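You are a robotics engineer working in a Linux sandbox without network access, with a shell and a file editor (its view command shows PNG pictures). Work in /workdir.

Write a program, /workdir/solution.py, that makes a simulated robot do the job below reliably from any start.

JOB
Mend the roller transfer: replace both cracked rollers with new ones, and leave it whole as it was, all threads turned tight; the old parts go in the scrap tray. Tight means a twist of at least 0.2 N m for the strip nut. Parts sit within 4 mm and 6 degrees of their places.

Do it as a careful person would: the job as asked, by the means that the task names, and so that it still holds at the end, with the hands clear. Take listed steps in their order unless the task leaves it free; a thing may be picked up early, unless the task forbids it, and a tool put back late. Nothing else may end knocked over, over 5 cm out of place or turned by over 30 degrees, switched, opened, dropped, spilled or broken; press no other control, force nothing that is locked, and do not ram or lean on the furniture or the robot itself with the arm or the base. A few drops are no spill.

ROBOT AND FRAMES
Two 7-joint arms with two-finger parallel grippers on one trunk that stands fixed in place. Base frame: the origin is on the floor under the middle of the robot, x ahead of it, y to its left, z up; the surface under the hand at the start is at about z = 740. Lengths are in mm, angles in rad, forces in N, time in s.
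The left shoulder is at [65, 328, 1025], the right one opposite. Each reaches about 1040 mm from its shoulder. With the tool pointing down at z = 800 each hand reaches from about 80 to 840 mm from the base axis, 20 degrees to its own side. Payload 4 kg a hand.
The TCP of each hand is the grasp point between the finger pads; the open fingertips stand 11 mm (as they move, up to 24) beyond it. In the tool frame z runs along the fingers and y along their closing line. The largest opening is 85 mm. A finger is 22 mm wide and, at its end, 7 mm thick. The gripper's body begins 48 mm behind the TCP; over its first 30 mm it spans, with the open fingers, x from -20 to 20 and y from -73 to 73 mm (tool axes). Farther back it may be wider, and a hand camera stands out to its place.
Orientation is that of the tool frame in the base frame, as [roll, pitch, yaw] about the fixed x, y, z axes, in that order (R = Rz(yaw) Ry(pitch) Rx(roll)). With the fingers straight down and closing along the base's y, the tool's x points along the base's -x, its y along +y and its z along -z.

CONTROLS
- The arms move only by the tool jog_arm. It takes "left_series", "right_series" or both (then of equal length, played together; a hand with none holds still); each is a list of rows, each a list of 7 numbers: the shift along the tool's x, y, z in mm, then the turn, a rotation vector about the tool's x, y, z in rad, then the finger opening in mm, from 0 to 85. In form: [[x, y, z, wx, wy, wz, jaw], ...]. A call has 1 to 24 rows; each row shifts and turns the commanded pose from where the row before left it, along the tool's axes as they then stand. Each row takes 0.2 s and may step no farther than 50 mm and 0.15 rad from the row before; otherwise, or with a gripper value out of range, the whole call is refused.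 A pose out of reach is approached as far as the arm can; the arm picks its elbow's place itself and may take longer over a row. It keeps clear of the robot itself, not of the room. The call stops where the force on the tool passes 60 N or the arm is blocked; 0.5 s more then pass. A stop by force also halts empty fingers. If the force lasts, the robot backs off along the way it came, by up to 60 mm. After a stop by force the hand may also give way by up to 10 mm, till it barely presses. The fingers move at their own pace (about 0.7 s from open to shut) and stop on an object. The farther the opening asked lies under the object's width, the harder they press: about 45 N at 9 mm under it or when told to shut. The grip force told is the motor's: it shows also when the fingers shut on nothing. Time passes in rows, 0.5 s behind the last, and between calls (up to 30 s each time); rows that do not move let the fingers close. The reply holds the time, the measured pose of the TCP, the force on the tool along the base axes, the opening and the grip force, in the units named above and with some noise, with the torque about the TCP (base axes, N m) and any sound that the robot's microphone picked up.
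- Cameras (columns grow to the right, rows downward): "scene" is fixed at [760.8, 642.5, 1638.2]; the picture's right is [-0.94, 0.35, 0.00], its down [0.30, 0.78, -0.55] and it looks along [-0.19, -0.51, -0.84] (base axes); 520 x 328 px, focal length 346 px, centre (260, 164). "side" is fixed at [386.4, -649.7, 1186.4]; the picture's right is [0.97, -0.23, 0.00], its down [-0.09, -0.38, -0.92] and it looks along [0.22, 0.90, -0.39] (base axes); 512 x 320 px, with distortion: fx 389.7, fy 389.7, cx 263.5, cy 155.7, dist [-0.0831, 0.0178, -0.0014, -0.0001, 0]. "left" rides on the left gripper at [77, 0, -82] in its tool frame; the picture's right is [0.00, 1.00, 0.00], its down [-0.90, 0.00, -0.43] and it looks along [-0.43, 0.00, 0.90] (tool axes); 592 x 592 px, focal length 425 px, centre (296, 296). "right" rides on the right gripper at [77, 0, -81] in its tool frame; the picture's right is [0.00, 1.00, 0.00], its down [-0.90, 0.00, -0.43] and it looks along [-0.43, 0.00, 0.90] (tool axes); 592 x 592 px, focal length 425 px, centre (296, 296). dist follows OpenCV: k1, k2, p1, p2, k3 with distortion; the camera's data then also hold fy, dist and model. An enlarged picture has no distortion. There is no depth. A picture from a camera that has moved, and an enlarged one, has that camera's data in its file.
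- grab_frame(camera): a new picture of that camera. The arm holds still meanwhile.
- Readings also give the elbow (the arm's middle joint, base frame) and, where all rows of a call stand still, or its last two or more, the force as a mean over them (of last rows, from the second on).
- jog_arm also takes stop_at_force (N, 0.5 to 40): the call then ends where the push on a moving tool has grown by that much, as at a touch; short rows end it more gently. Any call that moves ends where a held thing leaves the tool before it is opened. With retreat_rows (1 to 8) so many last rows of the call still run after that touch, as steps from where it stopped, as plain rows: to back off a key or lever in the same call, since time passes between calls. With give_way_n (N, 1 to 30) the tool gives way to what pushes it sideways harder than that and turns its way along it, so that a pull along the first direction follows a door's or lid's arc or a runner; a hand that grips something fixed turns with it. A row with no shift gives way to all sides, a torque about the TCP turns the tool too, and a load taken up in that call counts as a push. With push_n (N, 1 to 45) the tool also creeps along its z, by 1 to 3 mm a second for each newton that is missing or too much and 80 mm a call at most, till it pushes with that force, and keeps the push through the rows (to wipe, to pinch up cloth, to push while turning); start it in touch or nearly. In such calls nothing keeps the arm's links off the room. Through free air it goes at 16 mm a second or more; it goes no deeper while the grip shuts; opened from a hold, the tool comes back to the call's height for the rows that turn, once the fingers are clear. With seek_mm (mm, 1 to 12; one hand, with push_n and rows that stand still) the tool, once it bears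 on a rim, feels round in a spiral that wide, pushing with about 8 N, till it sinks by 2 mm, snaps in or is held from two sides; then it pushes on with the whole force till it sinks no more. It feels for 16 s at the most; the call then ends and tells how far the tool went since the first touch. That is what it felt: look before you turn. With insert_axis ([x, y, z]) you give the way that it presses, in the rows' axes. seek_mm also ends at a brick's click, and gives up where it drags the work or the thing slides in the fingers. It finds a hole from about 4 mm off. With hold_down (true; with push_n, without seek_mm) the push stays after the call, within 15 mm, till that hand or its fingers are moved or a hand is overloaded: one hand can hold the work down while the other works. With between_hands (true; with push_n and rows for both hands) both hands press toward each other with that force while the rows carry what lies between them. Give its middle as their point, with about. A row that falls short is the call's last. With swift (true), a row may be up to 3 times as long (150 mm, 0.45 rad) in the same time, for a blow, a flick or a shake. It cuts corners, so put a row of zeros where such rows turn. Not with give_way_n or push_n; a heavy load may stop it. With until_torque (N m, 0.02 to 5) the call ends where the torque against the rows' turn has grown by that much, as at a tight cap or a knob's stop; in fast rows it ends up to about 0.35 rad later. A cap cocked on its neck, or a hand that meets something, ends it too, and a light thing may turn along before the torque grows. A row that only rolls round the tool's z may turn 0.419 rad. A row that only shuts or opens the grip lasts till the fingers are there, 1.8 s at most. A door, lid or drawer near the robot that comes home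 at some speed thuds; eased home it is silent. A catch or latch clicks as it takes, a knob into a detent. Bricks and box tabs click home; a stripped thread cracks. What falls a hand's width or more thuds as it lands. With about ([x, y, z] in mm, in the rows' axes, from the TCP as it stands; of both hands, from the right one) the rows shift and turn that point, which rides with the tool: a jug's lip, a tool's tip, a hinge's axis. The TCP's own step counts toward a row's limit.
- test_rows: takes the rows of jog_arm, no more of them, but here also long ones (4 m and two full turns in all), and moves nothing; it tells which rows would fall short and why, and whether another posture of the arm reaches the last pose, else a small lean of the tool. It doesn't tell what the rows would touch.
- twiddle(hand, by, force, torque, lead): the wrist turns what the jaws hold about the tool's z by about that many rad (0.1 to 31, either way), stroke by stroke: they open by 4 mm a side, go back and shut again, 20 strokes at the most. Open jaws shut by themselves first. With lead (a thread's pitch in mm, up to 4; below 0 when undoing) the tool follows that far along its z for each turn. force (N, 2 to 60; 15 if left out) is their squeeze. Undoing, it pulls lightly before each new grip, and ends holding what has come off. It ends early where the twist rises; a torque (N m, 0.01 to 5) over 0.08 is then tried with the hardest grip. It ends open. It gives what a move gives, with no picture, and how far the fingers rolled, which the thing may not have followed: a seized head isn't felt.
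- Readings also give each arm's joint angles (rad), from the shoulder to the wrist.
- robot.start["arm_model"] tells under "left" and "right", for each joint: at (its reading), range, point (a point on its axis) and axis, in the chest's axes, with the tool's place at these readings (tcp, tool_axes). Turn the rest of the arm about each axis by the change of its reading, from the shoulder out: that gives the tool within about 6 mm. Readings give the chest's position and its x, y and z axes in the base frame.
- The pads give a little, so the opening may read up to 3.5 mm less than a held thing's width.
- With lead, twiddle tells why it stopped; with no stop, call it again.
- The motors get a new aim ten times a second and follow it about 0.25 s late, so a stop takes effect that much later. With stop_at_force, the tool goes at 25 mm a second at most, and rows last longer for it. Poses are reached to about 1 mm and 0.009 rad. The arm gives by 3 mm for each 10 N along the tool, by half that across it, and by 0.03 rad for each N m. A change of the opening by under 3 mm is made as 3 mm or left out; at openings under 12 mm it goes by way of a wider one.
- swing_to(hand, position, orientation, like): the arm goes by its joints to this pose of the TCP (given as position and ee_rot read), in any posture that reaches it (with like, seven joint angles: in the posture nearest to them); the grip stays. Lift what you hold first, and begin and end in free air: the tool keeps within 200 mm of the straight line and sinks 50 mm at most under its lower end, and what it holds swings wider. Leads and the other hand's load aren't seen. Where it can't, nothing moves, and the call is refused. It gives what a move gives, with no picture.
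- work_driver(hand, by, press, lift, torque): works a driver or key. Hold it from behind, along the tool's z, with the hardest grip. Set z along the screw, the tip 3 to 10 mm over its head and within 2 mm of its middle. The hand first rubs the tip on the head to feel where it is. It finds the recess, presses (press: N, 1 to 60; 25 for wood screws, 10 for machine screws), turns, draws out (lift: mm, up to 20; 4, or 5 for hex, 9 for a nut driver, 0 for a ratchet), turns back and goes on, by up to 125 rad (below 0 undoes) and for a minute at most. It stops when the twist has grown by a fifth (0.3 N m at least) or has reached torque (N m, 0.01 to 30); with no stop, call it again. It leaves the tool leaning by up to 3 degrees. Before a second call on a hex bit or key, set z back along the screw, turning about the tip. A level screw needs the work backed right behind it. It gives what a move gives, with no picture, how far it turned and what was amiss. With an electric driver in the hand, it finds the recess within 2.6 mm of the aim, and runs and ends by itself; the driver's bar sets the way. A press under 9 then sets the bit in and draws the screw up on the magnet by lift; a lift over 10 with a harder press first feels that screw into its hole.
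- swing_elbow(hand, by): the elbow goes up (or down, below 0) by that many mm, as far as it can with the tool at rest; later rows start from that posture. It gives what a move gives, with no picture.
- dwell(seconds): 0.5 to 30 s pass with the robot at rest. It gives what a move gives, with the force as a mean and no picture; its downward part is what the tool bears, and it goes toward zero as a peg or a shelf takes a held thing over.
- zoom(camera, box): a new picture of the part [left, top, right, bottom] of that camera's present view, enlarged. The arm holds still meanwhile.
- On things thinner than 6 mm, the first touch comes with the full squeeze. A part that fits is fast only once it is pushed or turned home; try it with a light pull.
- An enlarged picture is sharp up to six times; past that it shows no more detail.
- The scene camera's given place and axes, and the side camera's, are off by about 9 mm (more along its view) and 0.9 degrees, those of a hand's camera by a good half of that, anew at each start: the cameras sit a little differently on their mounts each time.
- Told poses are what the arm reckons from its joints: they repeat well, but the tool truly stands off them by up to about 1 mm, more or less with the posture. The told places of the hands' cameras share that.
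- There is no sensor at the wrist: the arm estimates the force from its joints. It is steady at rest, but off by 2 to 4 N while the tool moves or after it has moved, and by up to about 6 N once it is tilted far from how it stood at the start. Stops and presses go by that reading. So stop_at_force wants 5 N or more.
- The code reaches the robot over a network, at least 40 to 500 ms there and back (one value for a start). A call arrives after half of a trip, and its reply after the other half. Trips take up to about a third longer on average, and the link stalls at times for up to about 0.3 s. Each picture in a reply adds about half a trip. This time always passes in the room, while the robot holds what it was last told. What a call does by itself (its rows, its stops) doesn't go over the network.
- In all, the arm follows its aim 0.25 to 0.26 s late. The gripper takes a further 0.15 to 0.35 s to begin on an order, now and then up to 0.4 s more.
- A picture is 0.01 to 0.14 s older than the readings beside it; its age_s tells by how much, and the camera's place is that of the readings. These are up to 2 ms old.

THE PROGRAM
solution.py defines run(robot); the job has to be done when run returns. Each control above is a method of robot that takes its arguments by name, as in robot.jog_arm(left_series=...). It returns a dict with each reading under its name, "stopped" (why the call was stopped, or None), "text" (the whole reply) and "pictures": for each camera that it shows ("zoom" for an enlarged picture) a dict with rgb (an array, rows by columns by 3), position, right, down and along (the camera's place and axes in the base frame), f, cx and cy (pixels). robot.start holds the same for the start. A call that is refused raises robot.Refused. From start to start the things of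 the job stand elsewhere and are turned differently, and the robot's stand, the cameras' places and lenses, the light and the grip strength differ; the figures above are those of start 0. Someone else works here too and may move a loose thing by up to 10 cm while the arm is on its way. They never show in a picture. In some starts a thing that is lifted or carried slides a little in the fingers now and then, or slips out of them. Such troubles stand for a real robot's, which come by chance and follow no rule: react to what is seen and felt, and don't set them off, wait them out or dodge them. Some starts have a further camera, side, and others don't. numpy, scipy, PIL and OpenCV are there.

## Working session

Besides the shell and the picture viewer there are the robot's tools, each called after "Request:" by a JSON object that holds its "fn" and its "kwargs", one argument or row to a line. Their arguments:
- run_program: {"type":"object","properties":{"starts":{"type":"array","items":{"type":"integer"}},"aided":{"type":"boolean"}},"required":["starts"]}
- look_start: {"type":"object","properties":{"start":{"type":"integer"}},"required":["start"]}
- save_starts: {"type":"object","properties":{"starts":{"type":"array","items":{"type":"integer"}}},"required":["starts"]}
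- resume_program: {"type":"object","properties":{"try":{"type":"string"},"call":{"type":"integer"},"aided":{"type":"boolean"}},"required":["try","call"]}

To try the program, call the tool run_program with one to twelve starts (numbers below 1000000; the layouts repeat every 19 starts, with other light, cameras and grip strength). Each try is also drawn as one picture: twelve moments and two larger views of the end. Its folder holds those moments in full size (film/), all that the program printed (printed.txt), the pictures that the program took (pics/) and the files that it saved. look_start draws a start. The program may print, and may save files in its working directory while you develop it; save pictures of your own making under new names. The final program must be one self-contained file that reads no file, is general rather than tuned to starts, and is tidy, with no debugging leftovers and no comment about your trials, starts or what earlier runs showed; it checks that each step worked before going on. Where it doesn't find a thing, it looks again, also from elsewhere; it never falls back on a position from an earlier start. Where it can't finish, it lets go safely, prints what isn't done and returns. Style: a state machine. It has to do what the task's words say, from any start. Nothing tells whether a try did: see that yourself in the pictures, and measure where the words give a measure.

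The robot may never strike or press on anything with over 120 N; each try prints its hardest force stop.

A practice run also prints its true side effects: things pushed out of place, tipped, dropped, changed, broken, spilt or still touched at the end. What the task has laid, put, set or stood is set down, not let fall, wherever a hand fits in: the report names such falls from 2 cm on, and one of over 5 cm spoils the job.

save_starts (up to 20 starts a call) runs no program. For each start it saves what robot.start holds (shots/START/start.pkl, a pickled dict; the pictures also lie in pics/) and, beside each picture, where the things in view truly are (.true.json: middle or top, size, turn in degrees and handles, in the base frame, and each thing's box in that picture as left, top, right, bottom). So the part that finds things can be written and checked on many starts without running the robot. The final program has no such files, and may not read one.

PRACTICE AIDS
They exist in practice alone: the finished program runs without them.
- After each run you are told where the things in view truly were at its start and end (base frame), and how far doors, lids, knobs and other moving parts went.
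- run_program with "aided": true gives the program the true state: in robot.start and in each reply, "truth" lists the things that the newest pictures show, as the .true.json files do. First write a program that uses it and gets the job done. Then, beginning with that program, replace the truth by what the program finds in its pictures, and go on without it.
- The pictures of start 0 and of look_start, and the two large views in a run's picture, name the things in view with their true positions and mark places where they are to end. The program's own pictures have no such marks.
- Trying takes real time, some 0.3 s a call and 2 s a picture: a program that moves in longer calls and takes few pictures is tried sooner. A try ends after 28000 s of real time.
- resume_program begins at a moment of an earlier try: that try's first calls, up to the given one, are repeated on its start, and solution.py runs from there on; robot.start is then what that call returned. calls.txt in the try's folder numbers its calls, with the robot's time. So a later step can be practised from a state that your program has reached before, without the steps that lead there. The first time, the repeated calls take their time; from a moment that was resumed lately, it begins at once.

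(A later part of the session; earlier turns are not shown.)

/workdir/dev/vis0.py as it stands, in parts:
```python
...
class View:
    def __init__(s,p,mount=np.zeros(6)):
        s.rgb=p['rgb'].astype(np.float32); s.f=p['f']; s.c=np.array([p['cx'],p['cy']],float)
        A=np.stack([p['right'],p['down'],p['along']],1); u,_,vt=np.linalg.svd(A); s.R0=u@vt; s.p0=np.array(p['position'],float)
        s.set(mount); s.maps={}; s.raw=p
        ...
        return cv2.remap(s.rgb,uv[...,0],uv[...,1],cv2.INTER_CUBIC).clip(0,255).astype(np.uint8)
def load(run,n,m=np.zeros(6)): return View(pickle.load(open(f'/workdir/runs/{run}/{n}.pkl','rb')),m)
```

View /workdir/v/t.png

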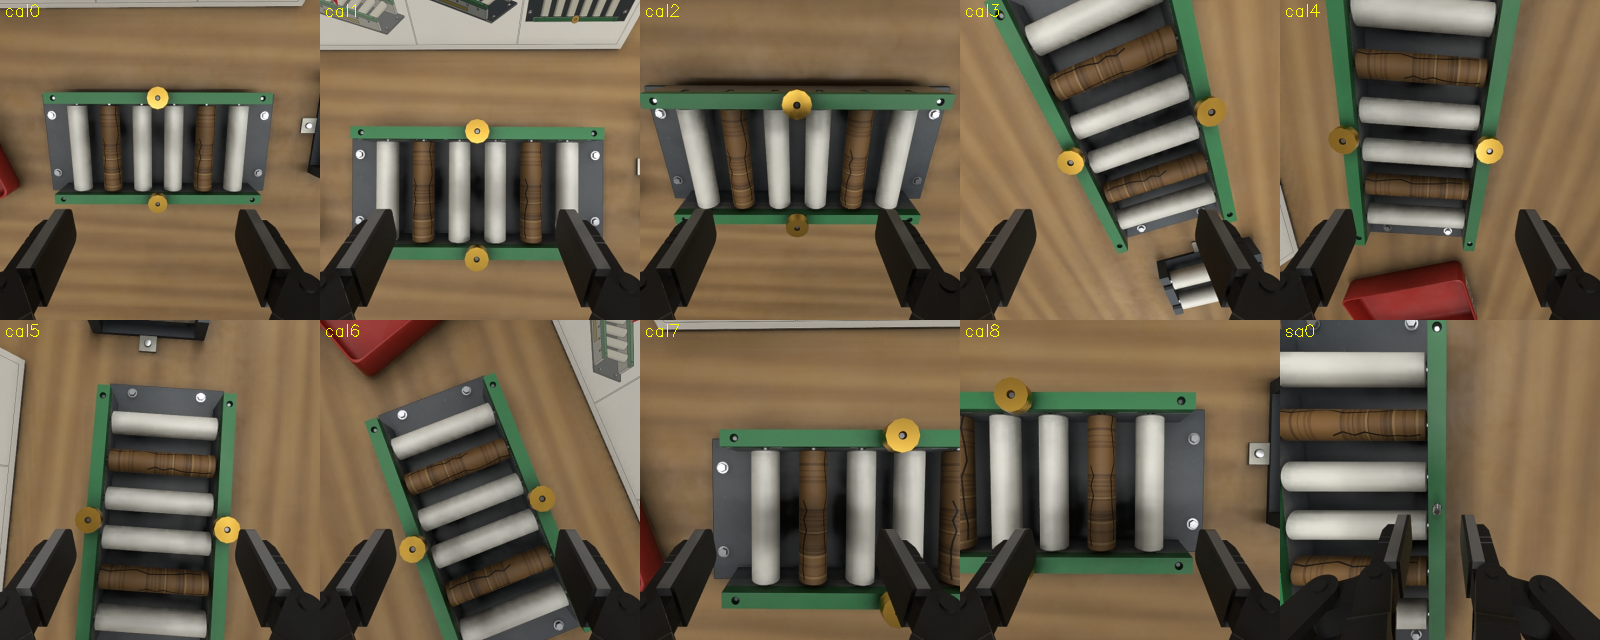

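```bash
cd /workdir; cat > dev/vis1.py <<'EOF'
import numpy as np, cv2, pickle
np.set_printoptions(precision=2, suppress=True, linewidth=200)
UP=np.array([0,0,1.])
def rot(v): return cv2.Rodrigues(np.asarray(v,float))[0]
def rotvec(R): return cv2.Rodrigues(R)[0].ravel()
def Rz(a): return rot([0,0,a])
def unit(v): return v/(np.linalg.norm(v,axis=-1,keepdims=True)+1e-12)
def reach(w): return float(np.interp(w, [0, 14, 26, 40, 60, 85], [24.2, 24.2, 24., 22.6, 18.9, 11.]))
CAM_AT=np.array([77.,0,-82]); CAM_AXES=np.array([[0,-.9025,-.4307],[1,0,0],[0,-.4307,.9025]])
class View:
    def __init__(s,p,mount=np.zeros(6),src='tcp'):
        s.rgb=p['rgb'].astype(np.float32); s.f=p['f']; s.c=np.array([p['cx'],p['cy']],float)
        A=np.stack([p['right'],p['down'],p['along']],1); u,_,vt=np.linalg.svd(A); s.R0=u@vt
        s.tR=s.R0@CAM_AXES.T; s.tp=p['tool'][0]; s.w=p['width']
        s.p0=s.tp+s.tR@CAM_AT if src=='tcp' else np.array(p['position'],float)
        s.set(mount); s.maps={}; s.raw=p; s.zoom=s.f/424.8
    def set(s,m): s.R=s.R0@rot(m[3:]); s.p=s.p0+s.R0@m[:3]
    def project(s,X):
        d=(np.asarray(X,float)-s.p)@s.R
        return s.c+s.f*d[...,:2]/d[...,2:]
    def hit(s,uv,z):
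        uv=np.asarray(uv,float); d=np.concatenate([(uv-s.c)/s.f,np.ones(uv.shape[:-1]+(1,))],-1)@s.R.T
        return s.p+d*((z-s.p[2])/d[...,2:])
    def bird(s,z,x0,x1,y0,y1,res):
        xs=np.arange(x0,x1,res); ys=np.arange(y0,y1,res); X,Y=np.meshgrid(xs,ys,indexing='ij')
        uv=(s.project(np.stack([X,Y,np.full_like(X,z)],-1))-0.5).astype(np.float32)
        return cv2.remap(s.rgb,uv[...,0],uv[...,1],cv2.INTER_CUBIC).clip(0,255).astype(np.uint8)
    def map(s,k):
        if k not in s.maps:
            r,g,b=cv2.split(cv2.GaussianBlur(s.rgb,(0,0),0.6*s.zoom**.5))
            s.maps[k]={'green':lambda:g-(r+b)/2-0.3*np.maximum(r-b,0),'white':lambda:b,'grey':lambda:(r+g+b)/3}[k]()
        return s.maps[k]
    def hidden(s,X):
        a=(s.p-s.tp)@s.tR; d=(X-s.tp)@s.tR-a; h=s.w/2; z=reach(s.w); out=np.zeros(len(X),bool)
        for lo,hi in (([-12,h-.5,z-40],[12,h+9,z+1]),([-16,h,-50],[16,h+20,z-12]),([-20,h*.6,-60],[20,h+35,z-42]),([-38,0,-200],[21,75,-45])):
            for sg in (1,-1):
                m=np.array([1,sg,1]); t0=(np.array(lo)-a*m)/(d*m+1e-9); t1=(np.array(hi)-a*m)/(d*m+1e-9)
                out|=np.maximum(np.minimum(t0,t1).max(1),0)<np.minimum(np.maximum(t0,t1).min(1),1)
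        return out
    def edges(s,key,P,T,N,span):
        uv=s.project(P); t=unit(s.project(P+0.2*T)-uv); n=np.stack([t[:,1],-t[:,0]],1)
        n*=np.sign(((s.project(P+0.2*N)-uv)*n).sum(1))[:,None]
        k=s.zoom**.5; step=0.5*k; m=int(np.ceil(span/step)); o=np.arange(-m-3,m+4)*step
        pts=(uv[:,None,None]+o[None,:,None,None]*n[:,None,None]+(np.array([-1.2,0,1.2])*k)[None,None,:,None]*t[:,None,None]-0.5).astype(np.float32).reshape(len(P),-1,2)
        prof=cv2.remap(s.map(key),pts[...,0],pts[...,1],cv2.INTER_LINEAR,borderMode=cv2.BORDER_REPLICATE).reshape(len(P),-1,3).mean(2)
        fall=prof[:,:-4]-prof[:,4:]
        peak=(fall[:,1:-1]>=fall[:,:-2])&(fall[:,1:-1]>fall[:,2:])
        i=np.argmax(np.where(peak,fall[:,1:-1],0)/(1+(o[3:-3]/span)**2),1)+1; j=np.arange(len(P))
        a,b,c=fall[j,i-1],fall[j,i],fall[j,i+1]
        d=o[i+2]+step*np.clip(0.5*(a-c)/np.minimum(a-2*b+c,-1e-6),-1,1)
        H,W=s.rgb.shape[:2]
        seen=(uv>3).all(1)&(uv<[W-3,H-3]).all(1)&~s.hidden(P)&((P-s.p)@s.R[:,2]>20)
        return uv+d[:,None]*n,n,np.where(peak[j,i-1]&seen,b,0),seen
def load(run,n,m=np.zeros(6),src='tcp'): return View(pickle.load(open(f'/workdir/runs/{run}/{n}.pkl','rb')),m,src)
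def seg(a,b,out,n):
    a,b=np.array(a,float),np.array(b,float); t=(np.arange(n)+.5)/n
    return a+t[:,None]*(b-a),np.tile(unit(b-a),(n,1)),np.tile(np.array(out,float),(n,1))
def ring(c,r,n,sign=1):
    a=np.arange(n)*2*np.pi/n; e=np.stack([np.cos(a),np.sin(a),0*a],1)
    return np.array(c,float)+r*e,np.cross(UP,e),sign*e
def join(parts): return tuple(np.concatenate(x) for x in zip(*parts))
def place(e,p,R): return e[0]@R.T+p,e[1]@R.T,e[2]@R.T
def strip_top(hl=145,hw=7,hole=135,r=3.5,mid=False):
    P=[seg([s*hw,-hl+3,0],[s*hw,hl-3,0],[s,0,0],36) for s in(1,-1)]+[seg([-hw+2,s*hl,0],[hw-2,s*hl,0],[0,s,0],5) for s in(1,-1)]
    P+=[ring([0,y,0],r,12,-1) for y in ((-hole,0,hole) if mid else (-hole,hole))]
    return join(P)
def fit(views,model,x,sigma,spans=(8,4,2,1.5),floor=5.):
    """model(x,view)->list of (key,P,T,N)"""
    x=np.array(x,float); x0=x.copy(); sigma=np.array(sigma,float); h=np.minimum(sigma*1e-2,1e-3)
    for span in spans:
        obs=[[v.edges(k,P,T,N,span*v.zoom) for k,P,T,N in model(x,v)] for v in views]
        def res(x): return np.concatenate([((v.project(e[1])-o[0])*o[1]).sum(1)/v.zoom**.5 for v,ob in zip(views,obs) for e,o in zip(model(x,v),ob)])
        w0=np.concatenate([np.clip(o[2]/floor-1,0,1) for ob in obs for o in ob]); seen=np.concatenate([o[3] for ob in obs for o in ob])
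        r=res(x); J=np.stack([(res(x+h[i]*np.eye(len(x))[i])-r)/h[i] for i in range(len(x))],1); dx=np.zeros(len(x))
        for scale in (span,span/2,span/3,span/4,span/4):
            w=w0/(1+((r+J@dx)/scale)**2)**2/0.5**2
            A=(J*w[:,None]).T@J+np.diag(sigma**-2.)
            dx=-np.linalg.solve(A,(J*w[:,None]).T@r+(x-x0)/sigma**2)
        x+=dx
    r=res(x); good=(w0>0)&(np.abs(r)<1)
    return x,dict(n=int(good.sum()),frac=round(good.sum()/max(1,seen.sum()),2),rms=round(float(np.sqrt((r[good]**2).mean())) if good.any() else 9,2),sd=np.sqrt(np.diag(np.linalg.inv(A))))
def draw(v,es,name=None,scale=2):
    im=cv2.resize(v.rgb.clip(0,255).astype(np.uint8)[...,::-1],None,fx=scale,fy=scale,interpolation=cv2.INTER_CUBIC)
    for k,P,T,N in es:
        for u,h in zip(v.project(P),v.hidden(P)): cv2.circle(im,tuple(int(round(c)) for c in (u*scale-.5)*16),16,(255,0,0) if h else (0,0,255),-1,cv2.LINE_AA,4)
    if name: cv2.imwrite(name,im)
    return im
EOF
cat > dev/t_cal.py <<'EOF'
import sys; sys.path.insert(0,'dev')
from vis1 import *
S=strip_top()
for run,O in (('009_start4',[570,50]),('009_start9',[570,150]),('009_start2',[570,50])):
  for src in ('tcp','cam'):
    V=[load(run,'cal%d'%k,src=src) for k in range(9)]
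    def model(x,v):
        v.set(x[:6]); R=Rz(x[9]); S=strip_top(*x[10:14]) if len(x)>10 else S0
        return [('green',)+place(S,x[6:9]+R@[s*69,0,0],R) for s in(1,-1)]
    S0=S
    # coarse per view
    x=np.r_[np.zeros(6),O,798,0]
    x,i=fit(V[:2],model,x,[4,4,4,.008,.008,.008,1,1,1,.01],spans=(20,14,8,4,2))
    x,i=fit(V,model,x,[4,4,4,.01,.01,.01,10,10,10,.03],spans=(14,8,4,3,2,2))
    print(run,src,x[:3],np.degrees(x[3:6]),x[6:9],np.degrees(x[9]).round(2),i['n'],i['frac'],i['rms'])
    for v in V:
        def m2(y,v):
            v.set(x[:6]); R=rot(y[3:]); return [('green',)+place(S,y[:3]+R@[s*69,0,0],R) for s in(1,-1)]
        y,i=fit([v],m2,np.r_[x[6:9],0,0,x[9]],[5,5,5,.02,.02,.02],spans=(3,2,1.5))
        if src=='tcp' or run=='009_start4': print('    ',y[:3],np.degrees(y[3:]),i['n'],i['frac'],i['rms'])
    if src=='tcp':
        xx,i=fit(V,model,np.r_[x,145,7,135,3.5],[4,4,4,.01,.01,.01,10,10,10,.03,2,1,2,1],spans=(3,2,2)); print('  geometry',xx[10:],xx[:3],xx[6:9])
EOF
python3 dev/t_cal.py
```

```text
009_start4 tcp [ 0.57  0.06 -7.47] [-0.48  0.33 -0.59] [570.94  49.44 797.67] 0.29 968 0.75 0.42
     [571.13  49.4  798.45] [ 0.02 -0.59  0.29] 148 0.79 0.32
     [570.62  48.62 797.7 ] [ 0.14 -0.45  0.3 ] 117 0.78 0.32
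     [571.18  49.58 798.35] [ 0.06 -0.17  0.3 ] 103 0.68 0.38
     [570.66  48.07 797.51] [ 0.12 -0.66  0.27] 131 0.85 0.27
     [570.9   50.2  797.68] [-0.16 -0.14  0.28] 118 0.82 0.22
     [570.7   49.86 797.09] [-0.1  -0.18  0.39] 117 0.8 0.29
     [570.84  49.36 797.55] [ 0.13 -0.23  0.21] 103 0.77 0.32
     [570.32  47.07 799.46] [ 0.01 -2.31  0.32] 89 0.82 0.36
     [570.87  49.57 798.21] [ 0.11 -0.28  0.34] 83 0.74 0.23
  geometry [145.09   7.11 132.99   3.14] [ 0.61 -0.12 -7.4 ] [570.95  49.51 797.54]
009_start4 cam [ 0.51 -0.43 -8.34] [-0.65  0.32 -0.4 ] [572.2   48.32 798.52] 0.09 987 0.77 0.41
     [572.25  48.33 799.11] [-0.04 -0.42  0.11] 150 0.75 0.32
     [571.99  47.96 798.54] [ 0.15 -0.27  0.11] 117 0.77 0.31
     [572.48  48.26 798.76] [-0.    0.01  0.11] 103 0.68 0.39
     [571.89  47.1  798.42] [-0.06 -0.67  0.1 ] 130 0.84 0.26
     [572.35  47.86 798.67] [-0.06  0.63  0.1 ] 110 0.82 0.2
     [572.3   48.37 798.65] [ 0.06 -0.19  0.2 ] 115 0.79 0.29
     [572.21  48.53 798.26] [-0.01 -0.16  0.01] 101 0.77 0.32
     [571.7   47.17 800.2 ] [-0.03 -2.17  0.15] 88 0.82 0.33
     [572.07  49.93 799.06] [-0.02  0.04  0.12] 97 0.87 0.3
009_start9 tcp [ 2.63 -3.35 -4.6 ] [-0.02 -0.07 -0.  ] [570.01 150.61 798.81] 0.04 965 0.73 0.42
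     [570.19 150.43 799.07] [ 0.18 -0.26  0.03] 151 0.74 0.33
     [569.81 150.52 798.69] [ 0.06 -0.07  0.01] 117 0.77 0.34
     [571.31 153.32 802.12] [ 0.06 -1.37  0.02] 108 0.74 0.38
     [569.68 149.24 798.82] [ 0.07 -0.7   0.03] 132 0.84 0.26
     [570.14 149.55 799.54] [0.07 0.2  0.03] 126 0.85 0.27
     [569.91 150.71 798.69] [0.12 0.03 0.02] 122 0.8 0.27
     [570.11 150.39 798.87] [-0.06 -0.03  0.04] 105 0.76 0.31
     [569.84 149.92 798.87] [ 0.12 -0.25 -0.02] 83 0.73 0.33
     [570.34 150.69 798.49] [-0.05  0.01  0.06] 84 0.74 0.22
  geometry [144.76   7.12 132.82   3.2 ] [ 2.4  -3.49 -4.29] [569.99 150.53 798.57]
009_start9 cam [ 1.83 -2.91 -5.4 ] [ 0.02  0.01 -0.2 ] [568.96 151.17 799.1 ] 0.23 982 0.75 0.36
009_start2 tcp [-0.84 -2.48 -9.01] [-0.04 -0.21  0.1 ] [570.12  50.08 798.01] 0.04 1017 0.78 0.39
     [570.12  50.12 798.15] [ 0.   -0.14  0.06] 156 0.8 0.31
     [570.43  49.94 797.97] [ 0.13 -0.01  0.03] 122 0.81 0.37
     [570.37  49.91 798.3 ] [-0.03  0.12  0.1 ] 115 0.75 0.38
     [570.11  50.39 797.53] [-0.02  0.04  0.03] 127 0.8 0.21
     [570.28  50.49 797.79] [0.07 0.02 0.12] 119 0.84 0.16
     [569.98  50.33 797.79] [0.01 0.03 0.03] 118 0.8 0.25
     [570.04  49.86 798.12] [-0.03 -0.09  0.  ] 107 0.78 0.23
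     [569.36  48.27 799.02] [ 0.3  -2.25  0.03] 90 0.83 0.34
     [570.18  50.17 798.27] [-0.03 -0.03  0.01] 89 0.75 0.22
  geometry [144.93   7.08 132.9    3.38] [-1.   -2.58 -8.91] [570.13  50.08 797.97]
009_start2 cam [-0.41 -2.24 -9.53] [-0.02 -0.31  0.37] [571.15  49.89 798.31] -0.22 996 0.76 0.34
```

```bash
cd /workdir; sed -i "s/hole=135,r=3.5/hole=133,r=3.3/; s/'grey':lambda:(r+g+b)\/3}/'grey':lambda:(r+g+b)\/3,'dark':lambda:-r}/" dev/vis1.py
cat > dev/t_cal.py <<'EOF'
import sys; sys.path.insert(0,'dev')
from vis1 import *
S=strip_top(); M={}
for run,O in (('009_start4',[570,50]),('009_start9',[570,150]),('009_start2',[570,50])):
    V=[load(run,'cal%d'%k) for k in range(9)]
    def model(x,v):
        v.set(x[:6]); R=Rz(x[9])
        if len(x)>10: v.f=424.8*(1+x[10])
        return [('green',)+place(S,x[6:9]+R@[s*69,0,0],R) for s in(1,-1)]
    x=np.r_[np.zeros(6),O,798,0]
    x,i=fit(V[:2],model,x,[4,4,4,.008,.008,.008,1,1,1,.01],spans=(20,14,8,4,2))
    sg=[4,4,8,.01,.01,.01,10,10,10,.03]
    x,i=fit(V,model,x,sg,spans=(14,8,4,3,2,2))
    print(run,x[:3],np.degrees(x[3:6]),x[6:9],np.degrees(x[9]).round(2),i['n'],i['frac'],i['rms'])
    xx,i=fit(V,model,np.r_[x,0],sg+[.02],spans=(3,2,2)); print('   with f',xx[:3],np.degrees(xx[3:6]),xx[6:9],xx[10]*100,i['rms'])
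    for v in V: v.f=424.8
    for sub in ([0,3,4],[1,5,6],[2,5,6],[1,2,5,6]):
        xx,i=fit([V[k] for k in sub],model,x,sg,spans=(3,2,2)); print('   ',sub,xx[:3],np.degrees(xx[3:6]),xx[6:9])
    M[run]=x
    for n in ('cal1','cal2','park1'):
        v=load(run,n,x[:6]); v.hidden=lambda X: np.zeros(len(X),bool)
        def fm(y,v):
            out=[]
            for s in (1,-1):
                h=s*(v.w/2+y[3])+y[1]; z=reach(v.w)+y[2]
                out+= [seg([11+y[0],h+s,z],[11+y[0],h+s*5,z],[0,0,1],8),seg([9+y[0],h,z],[-9+y[0],h,z],[0,0,1],12),seg([-11+y[0],h,z-3],[-11+y[0],h,z-30],[-1,0,0],14)]
            return [('dark',)+place(join(out),v.tp,v.tR)]
        y,i=fit([v],fm,np.zeros(4),[3,3,3,1],spans=(8,4,2)); print('    finger',n,v.w,y,i)
        if n=='cal1': draw(v,fm(y,v)+model(x,v),'v/t.png')
pickle.dump(M,open('dev/mounts.pkl','wb'))
EOF
python3 dev/t_cal.py
```

```text
009_start4 [ 0.62  0.05 -7.37] [-0.48  0.31 -0.58] [570.94  49.49 797.63] 0.28 1101 0.86 0.41
   with f [ 0.73  0.38 -6.16] [-0.42  0.29 -0.57] [570.94  49.5  797.77] -0.5725308872372042 0.38
    [0, 3, 4] [ 0.65  0.28 -8.2 ] [-0.51  0.27 -0.25] [570.92  49.51 798.46]
    [1, 5, 6] [ 0.42  0.03 -9.19] [-0.44  0.26 -1.08] [570.96  49.72 799.15]
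    [2, 5, 6] [ 0.65 -0.96 -7.11] [-0.63  0.3  -0.43] [571.02  49.76 797.38]
    [1, 2, 5, 6] [ 0.81 -1.03 -7.19] [-0.65  0.26 -0.49] [571.01  49.72 797.44]
    finger cal1 85.2 [-6.81  0.54  7.04  3.26] {'n': 42, 'frac': np.float64(0.62), 'rms': 0.33, 'sd': array([0.66, 0.04, 0.89, 0.33])}
    finger cal2 85.2 [-6.94  0.53  7.18  3.35] {'n': 46, 'frac': np.float64(0.68), 'rms': 0.32, 'sd': array([0.67, 0.03, 0.91, 0.33])}
    finger park1 45.1 [-6.08  0.38  6.94  1.6 ] {'n': 61, 'frac': np.float64(0.9), 'rms': 0.42, 'sd': array([0.83, 0.03, 1.27, 0.22])}
009_start9 [ 2.54 -3.2  -4.59] [ 0.   -0.05 -0.02] [569.99 150.51 798.77] 0.06 1138 0.86 0.43
   with f [ 2.59 -3.18 -4.04] [ 0.01 -0.06 -0.  ] [569.99 150.52 798.8 ] -0.24121791827684896 0.43
    [0, 3, 4] [ 3.06 -1.84 -9.12] [ 0.03 -0.29  1.02] [570.25 151.21 803.67]
    [1, 5, 6] [ 2.41 -3.32 -4.03] [ 0.01 -0.05  0.01] [570.03 150.64 798.15]
    [2, 5, 6] [ 2.16 -3.33 -4.15] [ 0.02 -0.04 -0.23] [570.05 150.63 798.37]
    [1, 2, 5, 6] [ 2.09 -3.39 -4.25] [ 0.01 -0.03 -0.25] [570.05 150.64 798.43]
    finger cal1 85.3 [-9.57 -0.15  8.91  4.64] {'n': 62, 'frac': np.float64(0.91), 'rms': 0.41, 'sd': array([0.56, 0.04, 0.69, 0.28])}
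    finger cal2 85.3 [-7.95 -0.12  7.37  3.93] {'n': 60, 'frac': np.float64(0.88), 'rms': 0.39, 'sd': array([0.56, 0.03, 0.67, 0.27])}
    finger park1 45.2 [-8.01 -0.11  8.16  2.06] {'n': 68, 'frac': np.float64(1.0), 'rms': 0.34, 'sd': array([0.8 , 0.03, 1.14, 0.21])}
009_start2 [-0.93 -2.47 -8.86] [-0.03 -0.2   0.11] [570.13  50.11 797.87] 0.04 1194 0.91 0.38
   with f [-0.92 -2.46 -8.34] [-0.03 -0.2   0.1 ] [570.13  50.11 797.94] -0.2554868272531932 0.37
    [0, 3, 4] [-0.43 -2.19 -8.58] [ 0.05 -0.33  0.55] [570.18  50.31 797.29]
    [1, 5, 6] [-1.01 -2.11  2.78] [-0.05 -0.18  0.21] [570.1   50.18 786.17]
    [2, 5, 6] [-1.   -2.65 -8.47] [-0.03 -0.21  0.03] [570.1   50.15 797.5 ]
    [1, 2, 5, 6] [-1.04 -2.52 -9.16] [-0.06 -0.2   0.03] [570.07  50.13 798.09]
    finger cal1 85.3 [-6.97  0.12  6.59  3.18] {'n': 42, 'frac': np.float64(0.62), 'rms': 0.35, 'sd': array([0.82, 0.04, 1.09, 0.39])}
    finger cal2 85.3 [-9.23  0.18  9.73  4.21] {'n': 64, 'frac': np.float64(0.94), 'rms': 0.44, 'sd': array([0.61, 0.03, 0.78, 0.29])}
    finger park1 45.2 [-8.09  0.13  9.37  1.85] {'n': 68, 'frac': np.float64(1.0), 'rms': 0.28, 'sd': array([0.83, 0.03, 1.23, 0.22])}
```

View /workdir/v/t.png

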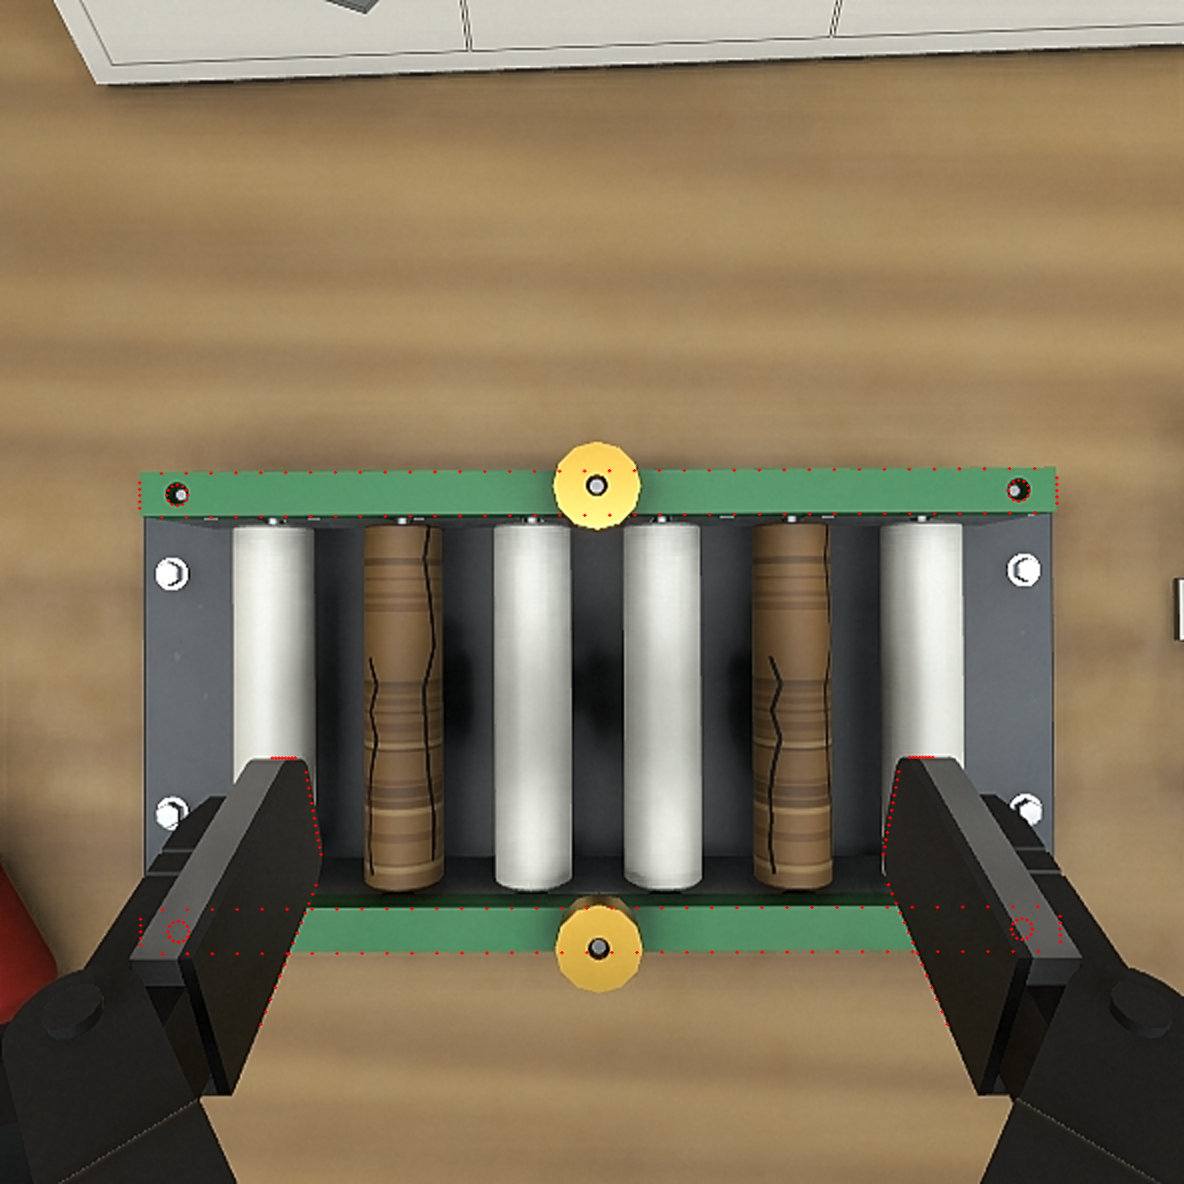

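```bash
cd /workdir; ls; ls dev runs; cat dev/lib1.py
```

```text
dev
pics
runs
shots
solution.py
start0
v
dev:
kin.py
lib0.py
lib1.py
mont.py
mounts.pkl
t_cal.py
vis0.py
vis1.py

runs:
002_start0
003_start0
004_start0
005_start0
006_start3
007_start3
008_start3
009_start2
009_start4
009_start9
010_start4
import time, pickle
import numpy as np, cv2
from scipy.spatial.transform import Rotation as Rot
np.set_printoptions(precision=2, suppress=True, linewidth=200)
UP = np.array([0., 0., 1.])
def rot(v): return Rot.from_rotvec(v).as_matrix()
def rotvec(R): return Rot.from_matrix(R).as_rotvec()
def Rz(a): return rot([0, 0, a])
def tool(yaw, lean=0.): return Rz(yaw) @ rot([0, -lean, 0]) @ np.diag([1., -1., -1.])
def reach(w): return float(np.interp(w, [0, 14, 26, 40, 60, 85], [24.2, 24.2, 24., 22.6, 18.9, 11.]))
class Arm:
    def __init__(s, robot, side, state):
        s.r = robot; s.h = side; s.st = state
        s.cp, s.cR = s.pose(); s.jaw = min(85., s.get('width'))
        m = (robot.start if 'arm_model' in robot.start else pickle.load(open('/workdir/shots/0/start.pkl','rb')))['arm_model'][side]
        if m:
            chest = np.array(robot.start['chest position'])
            s.q0=np.array(m['at']); s.P=np.array(m['point'])+chest; s.A=np.array(m['axis']); s.A/=np.linalg.norm(s.A,axis=1)[:,None]
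            s.tcp=np.array(m['tcp'])+chest; s.R0=np.array(m['tool_axes']).T; s.rng=np.array(m['range'])
    def get(s, k): return s.st[s.h + '_' + k]
    def pose(s): return np.array(s.get('position'), float), Rot.from_euler('xyz', s.get('ee_rot')).as_matrix()
    def call(s, name, **k):
        r = getattr(s.r, name)(**k); s.st.update(r); return r
    def rep(s, tag=''):
        p,R=s.pose()
        print(tag, 't',s.st['time'], s.h[0], p, 'err',p-s.cp, np.degrees(rotvec(R@s.cR.T)), 'F', s.get('ft_force'), 'M', s.get('moment'), 'w', s.get('width'), s.get('finger_force'), (s.st['stopped'] or '')[:150])
    def fk(s,q):
        R=np.eye(3); t=np.zeros(3); pts=[]; ax=[]
        for P,A,d in zip(s.P,s.A,np.array(q)-s.q0):
            p=R@P+t; a=R@A; pts.append(p); ax.append(a)
            Q=rot(a*d); R=Q@R; t=Q@(t-p)+p
        return R@s.tcp+t, R@s.R0, np.array(pts), np.array(ax)
    def ik(s,p,R,pref,n=80):
        q=np.array(pref,float)
        for i in range(n):
            pc,Rc,pts,ax=s.fk(q)
            e=np.r_[(p-pc)/300,rotvec(R@Rc.T)]
            J=np.vstack([np.cross(ax,pc-pts).T/300,ax.T])
            dq=J.T@np.linalg.solve(J@J.T+1e-3*np.eye(6),e)
            if i<n-20: dq+=(np.eye(7)-np.linalg.pinv(J)@J)@((pref-q)*[0,0,1,0,1,0,0])*0.3
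            q=np.clip(q+dq*min(1,0.3/(np.abs(dq).max()+1e-9)),s.rng[:,0],s.rng[:,1])
        return q
    def swing(s, p, R):
        p=np.array(p,float)
        q=s.ik(p,R,np.array([0.3,.6,0,1.5,0,1,0]))
        s.call('swing_to', hand=s.h, position=list(map(float,p)), orientation=list(map(float,Rot.from_matrix(R).as_euler('xyz'))), like=list(map(float,q)))
        s.cp, s.cR = p, R
        s.rep('swing'); print('   want',q,'got',s.get('joint angles'))
    def play(s, poses, **k):
        """poses: list of (p, R, jaw)"""
        for i in range(0, len(poses), 24):
            rows=[]; p0,R0=s.cp,s.cR; path=[(p0,R0)]
            for p,R,j in poses[i:i+24]:
                d=np.round(R0.T@(p-p0),1); w=np.round(rotvec(R0.T@R),3)
                rows.append([*map(float,d),*map(float,w),float(j)]); p0,R0=p0+R0@d,R0@rot(w); path.append((p0,R0))
            r=s.call('jog_arm', **{s.h+'_series':rows}, **k)
            s.cp,s.cR,s.jaw=p0,R0,rows[-1][6]
            if r['stopped']: s.cp,s.cR=s.nearest(path)
            p,R=s.pose()
            if np.linalg.norm(p-s.cp)>3+0.8*np.linalg.norm(s.get('ft_force')) or np.linalg.norm(rotvec(R@s.cR.T))>0.03+0.05*np.linalg.norm(s.get('moment')):
                print('   RESYNC',p-s.cp); s.cp,s.cR=p,R
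            if r['stopped']: extra(r); return r
        return r
    def nearest(s, path):
        p,R=s.pose(); best=None
        for (pa,Ra),(pb,Rb) in zip(path,path[1:]):
            d=np.r_[pb-pa,100*rotvec(Rb@Ra.T)]; e=np.r_[p-pa,100*rotvec(R@Ra.T)]
            t=np.clip(d@e/(d@d+1e-9),0,1); c=np.linalg.norm(e-t*d)
            if best is None or c<best[0]: best=(c,pa+t*d[:3],rot(t*d[3:]/100)@Ra)
        return best[1:]
    def line(s, p, R=None, jaw=None, step=45., astep=0.14):
        R = s.cR if R is None else R; jaw = s.jaw if jaw is None else jaw
        p=np.array(p,float); w=rotvec(R@s.cR.T)
        n=int(max(1,np.ceil(np.linalg.norm(p-s.cp)/step),np.ceil(np.linalg.norm(w)/astep)))
        return [(s.cp+(p-s.cp)*t, rot(w*t)@s.cR, jaw) for t in np.arange(1,n+1)/n]
    def go(s, p, R=None, jaw=None, step=45., astep=0.14, **k):
        return s.play(s.line(p,R,jaw,step,astep), **k)
    def grip(s, jaw): return s.play([(s.cp,s.cR,jaw)])
    def screw(s, c, ang, dz=0., astep=0.14, jaw=None):
        n=int(max(1,np.ceil(abs(ang)/astep)))
        return [(c+Rz(ang*t)@(s.cp-c)+UP*dz*t, Rz(ang*t)@s.cR, s.jaw if jaw is None else jaw) for t in np.arange(1,n+1)/n]
    def pic(s, name=None, box=None, cam=None):
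        cam=cam or s.h
        if box is None: r=s.r.grab_frame(camera=cam); p=r['pictures'][cam]
        else: r=s.r.zoom(camera=cam, box=[int(b) for b in box]); p=r['pictures']['zoom']
        p=dict(p); p['tool']=s.pose(); p['width']=s.get('width'); p['truth']=r.get('truth'); p['hand']=s.h
        if name:
            cv2.imwrite(name+'.png', p['rgb'][..., ::-1]); pickle.dump(p, open(name+'.pkl','wb'))
        return p
def proj(p, X):
    d = np.asarray(X,float) - p['position']; z = d @ p['along']
    return np.stack([p['cx'] + p['f']*(d@p['right'])/z, p['cy'] + p['f']*(d@p['down'])/z], -1)
def truth(a, names=('strip nut',), near=None):
    p=a.pic()
    print('  TRUTH',[(t['name'],t['centre'],t['yaw'],t['tilt']) for t in p['truth'] if t['name'] in names and 'centre' in t and (near is None or np.linalg.norm(np.array(t['centre'])-near)<40)])
def extra(r):
    base=('time','left_p','left_e','left_f','left_m','left_w','left_joint ','right_p','right_e','right_f','right_m','right_w','right_joint ','chest','left joints','right joints')
    x=[l for l in r['text'].split('\n') if not l.startswith(base)]
    if x: print('  >>',str(x)[:170])
def arms(robot):
    st=dict(robot.start); return Arm(robot,'left',st),Arm(robot,'right',st)
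def spin(a,c,ang,dz=0.,jaw=None,frm=None,astep=0.44):
    p,R,j=frm or (a.cp,a.cR,a.jaw); j=j if jaw is None else jaw
    n=int(max(1,np.ceil(abs(ang)/astep)))
    return [(c+Rz(ang*t)@(p-c)+UP*dz*t, Rz(ang*t)@R, j) for t in np.arange(1,n+1)/n]
def undo(a,c,head,lean,half):
    T=tool(head-half,lean); p=c-T[:,2]*20
    a.go(p+UP*60,T,jaw=40); a.go(p)
    for i in range(40):
        P=[(a.cp,a.cR,0)]
        P+=spin(a,c,2*half,half/np.pi,frm=P[-1])
        z=P[-1][0][2]
        P+=[(P[-1][0]+UP*4,P[-1][1],0)]
        r=a.play(P,swift=True); a.rep('undo %d'%i)
        if a.pose()[0][2]-z>3: break
        P=[(a.cp-UP*4,a.cR,0),(a.cp-UP*4,a.cR,36)]
        P+=spin(a,c,-2*half,frm=P[-1])
        a.play(P,swift=True)
    a.go(a.cp+UP*25)
def zoom_at(a,X,half,name):
    p,R=a.pose(); cam=dict(position=p+R@[77,0,-82],right=R@[0,1,0],down=R@[-.902,0,-.431],along=R@[-.431,0,.902],f=424.8,cx=296,cy=296)
    u=np.clip(proj(cam,X),half,592-half); return a.pic(name,[u[0]-half,u[1]-half,u[0]+half,u[1]+half])

def arms(robot):
    st=dict(robot.start)
    if 'left_position' not in st: st.update(robot.dwell(seconds=0.5))
    robot.start.setdefault('chest position',st['chest position'])
    return Arm(robot,'left',st),Arm(robot,'right',st)
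def lean_for(a,c,yaw,D=700,lo=0.):
    sh=a.P[0].copy(); sh[2]=1025
    for lean in np.arange(lo,0.8,0.02):
        if np.linalg.norm(c-tool(yaw,lean)[:,2]*330-sh)<D: break
    return lean
```

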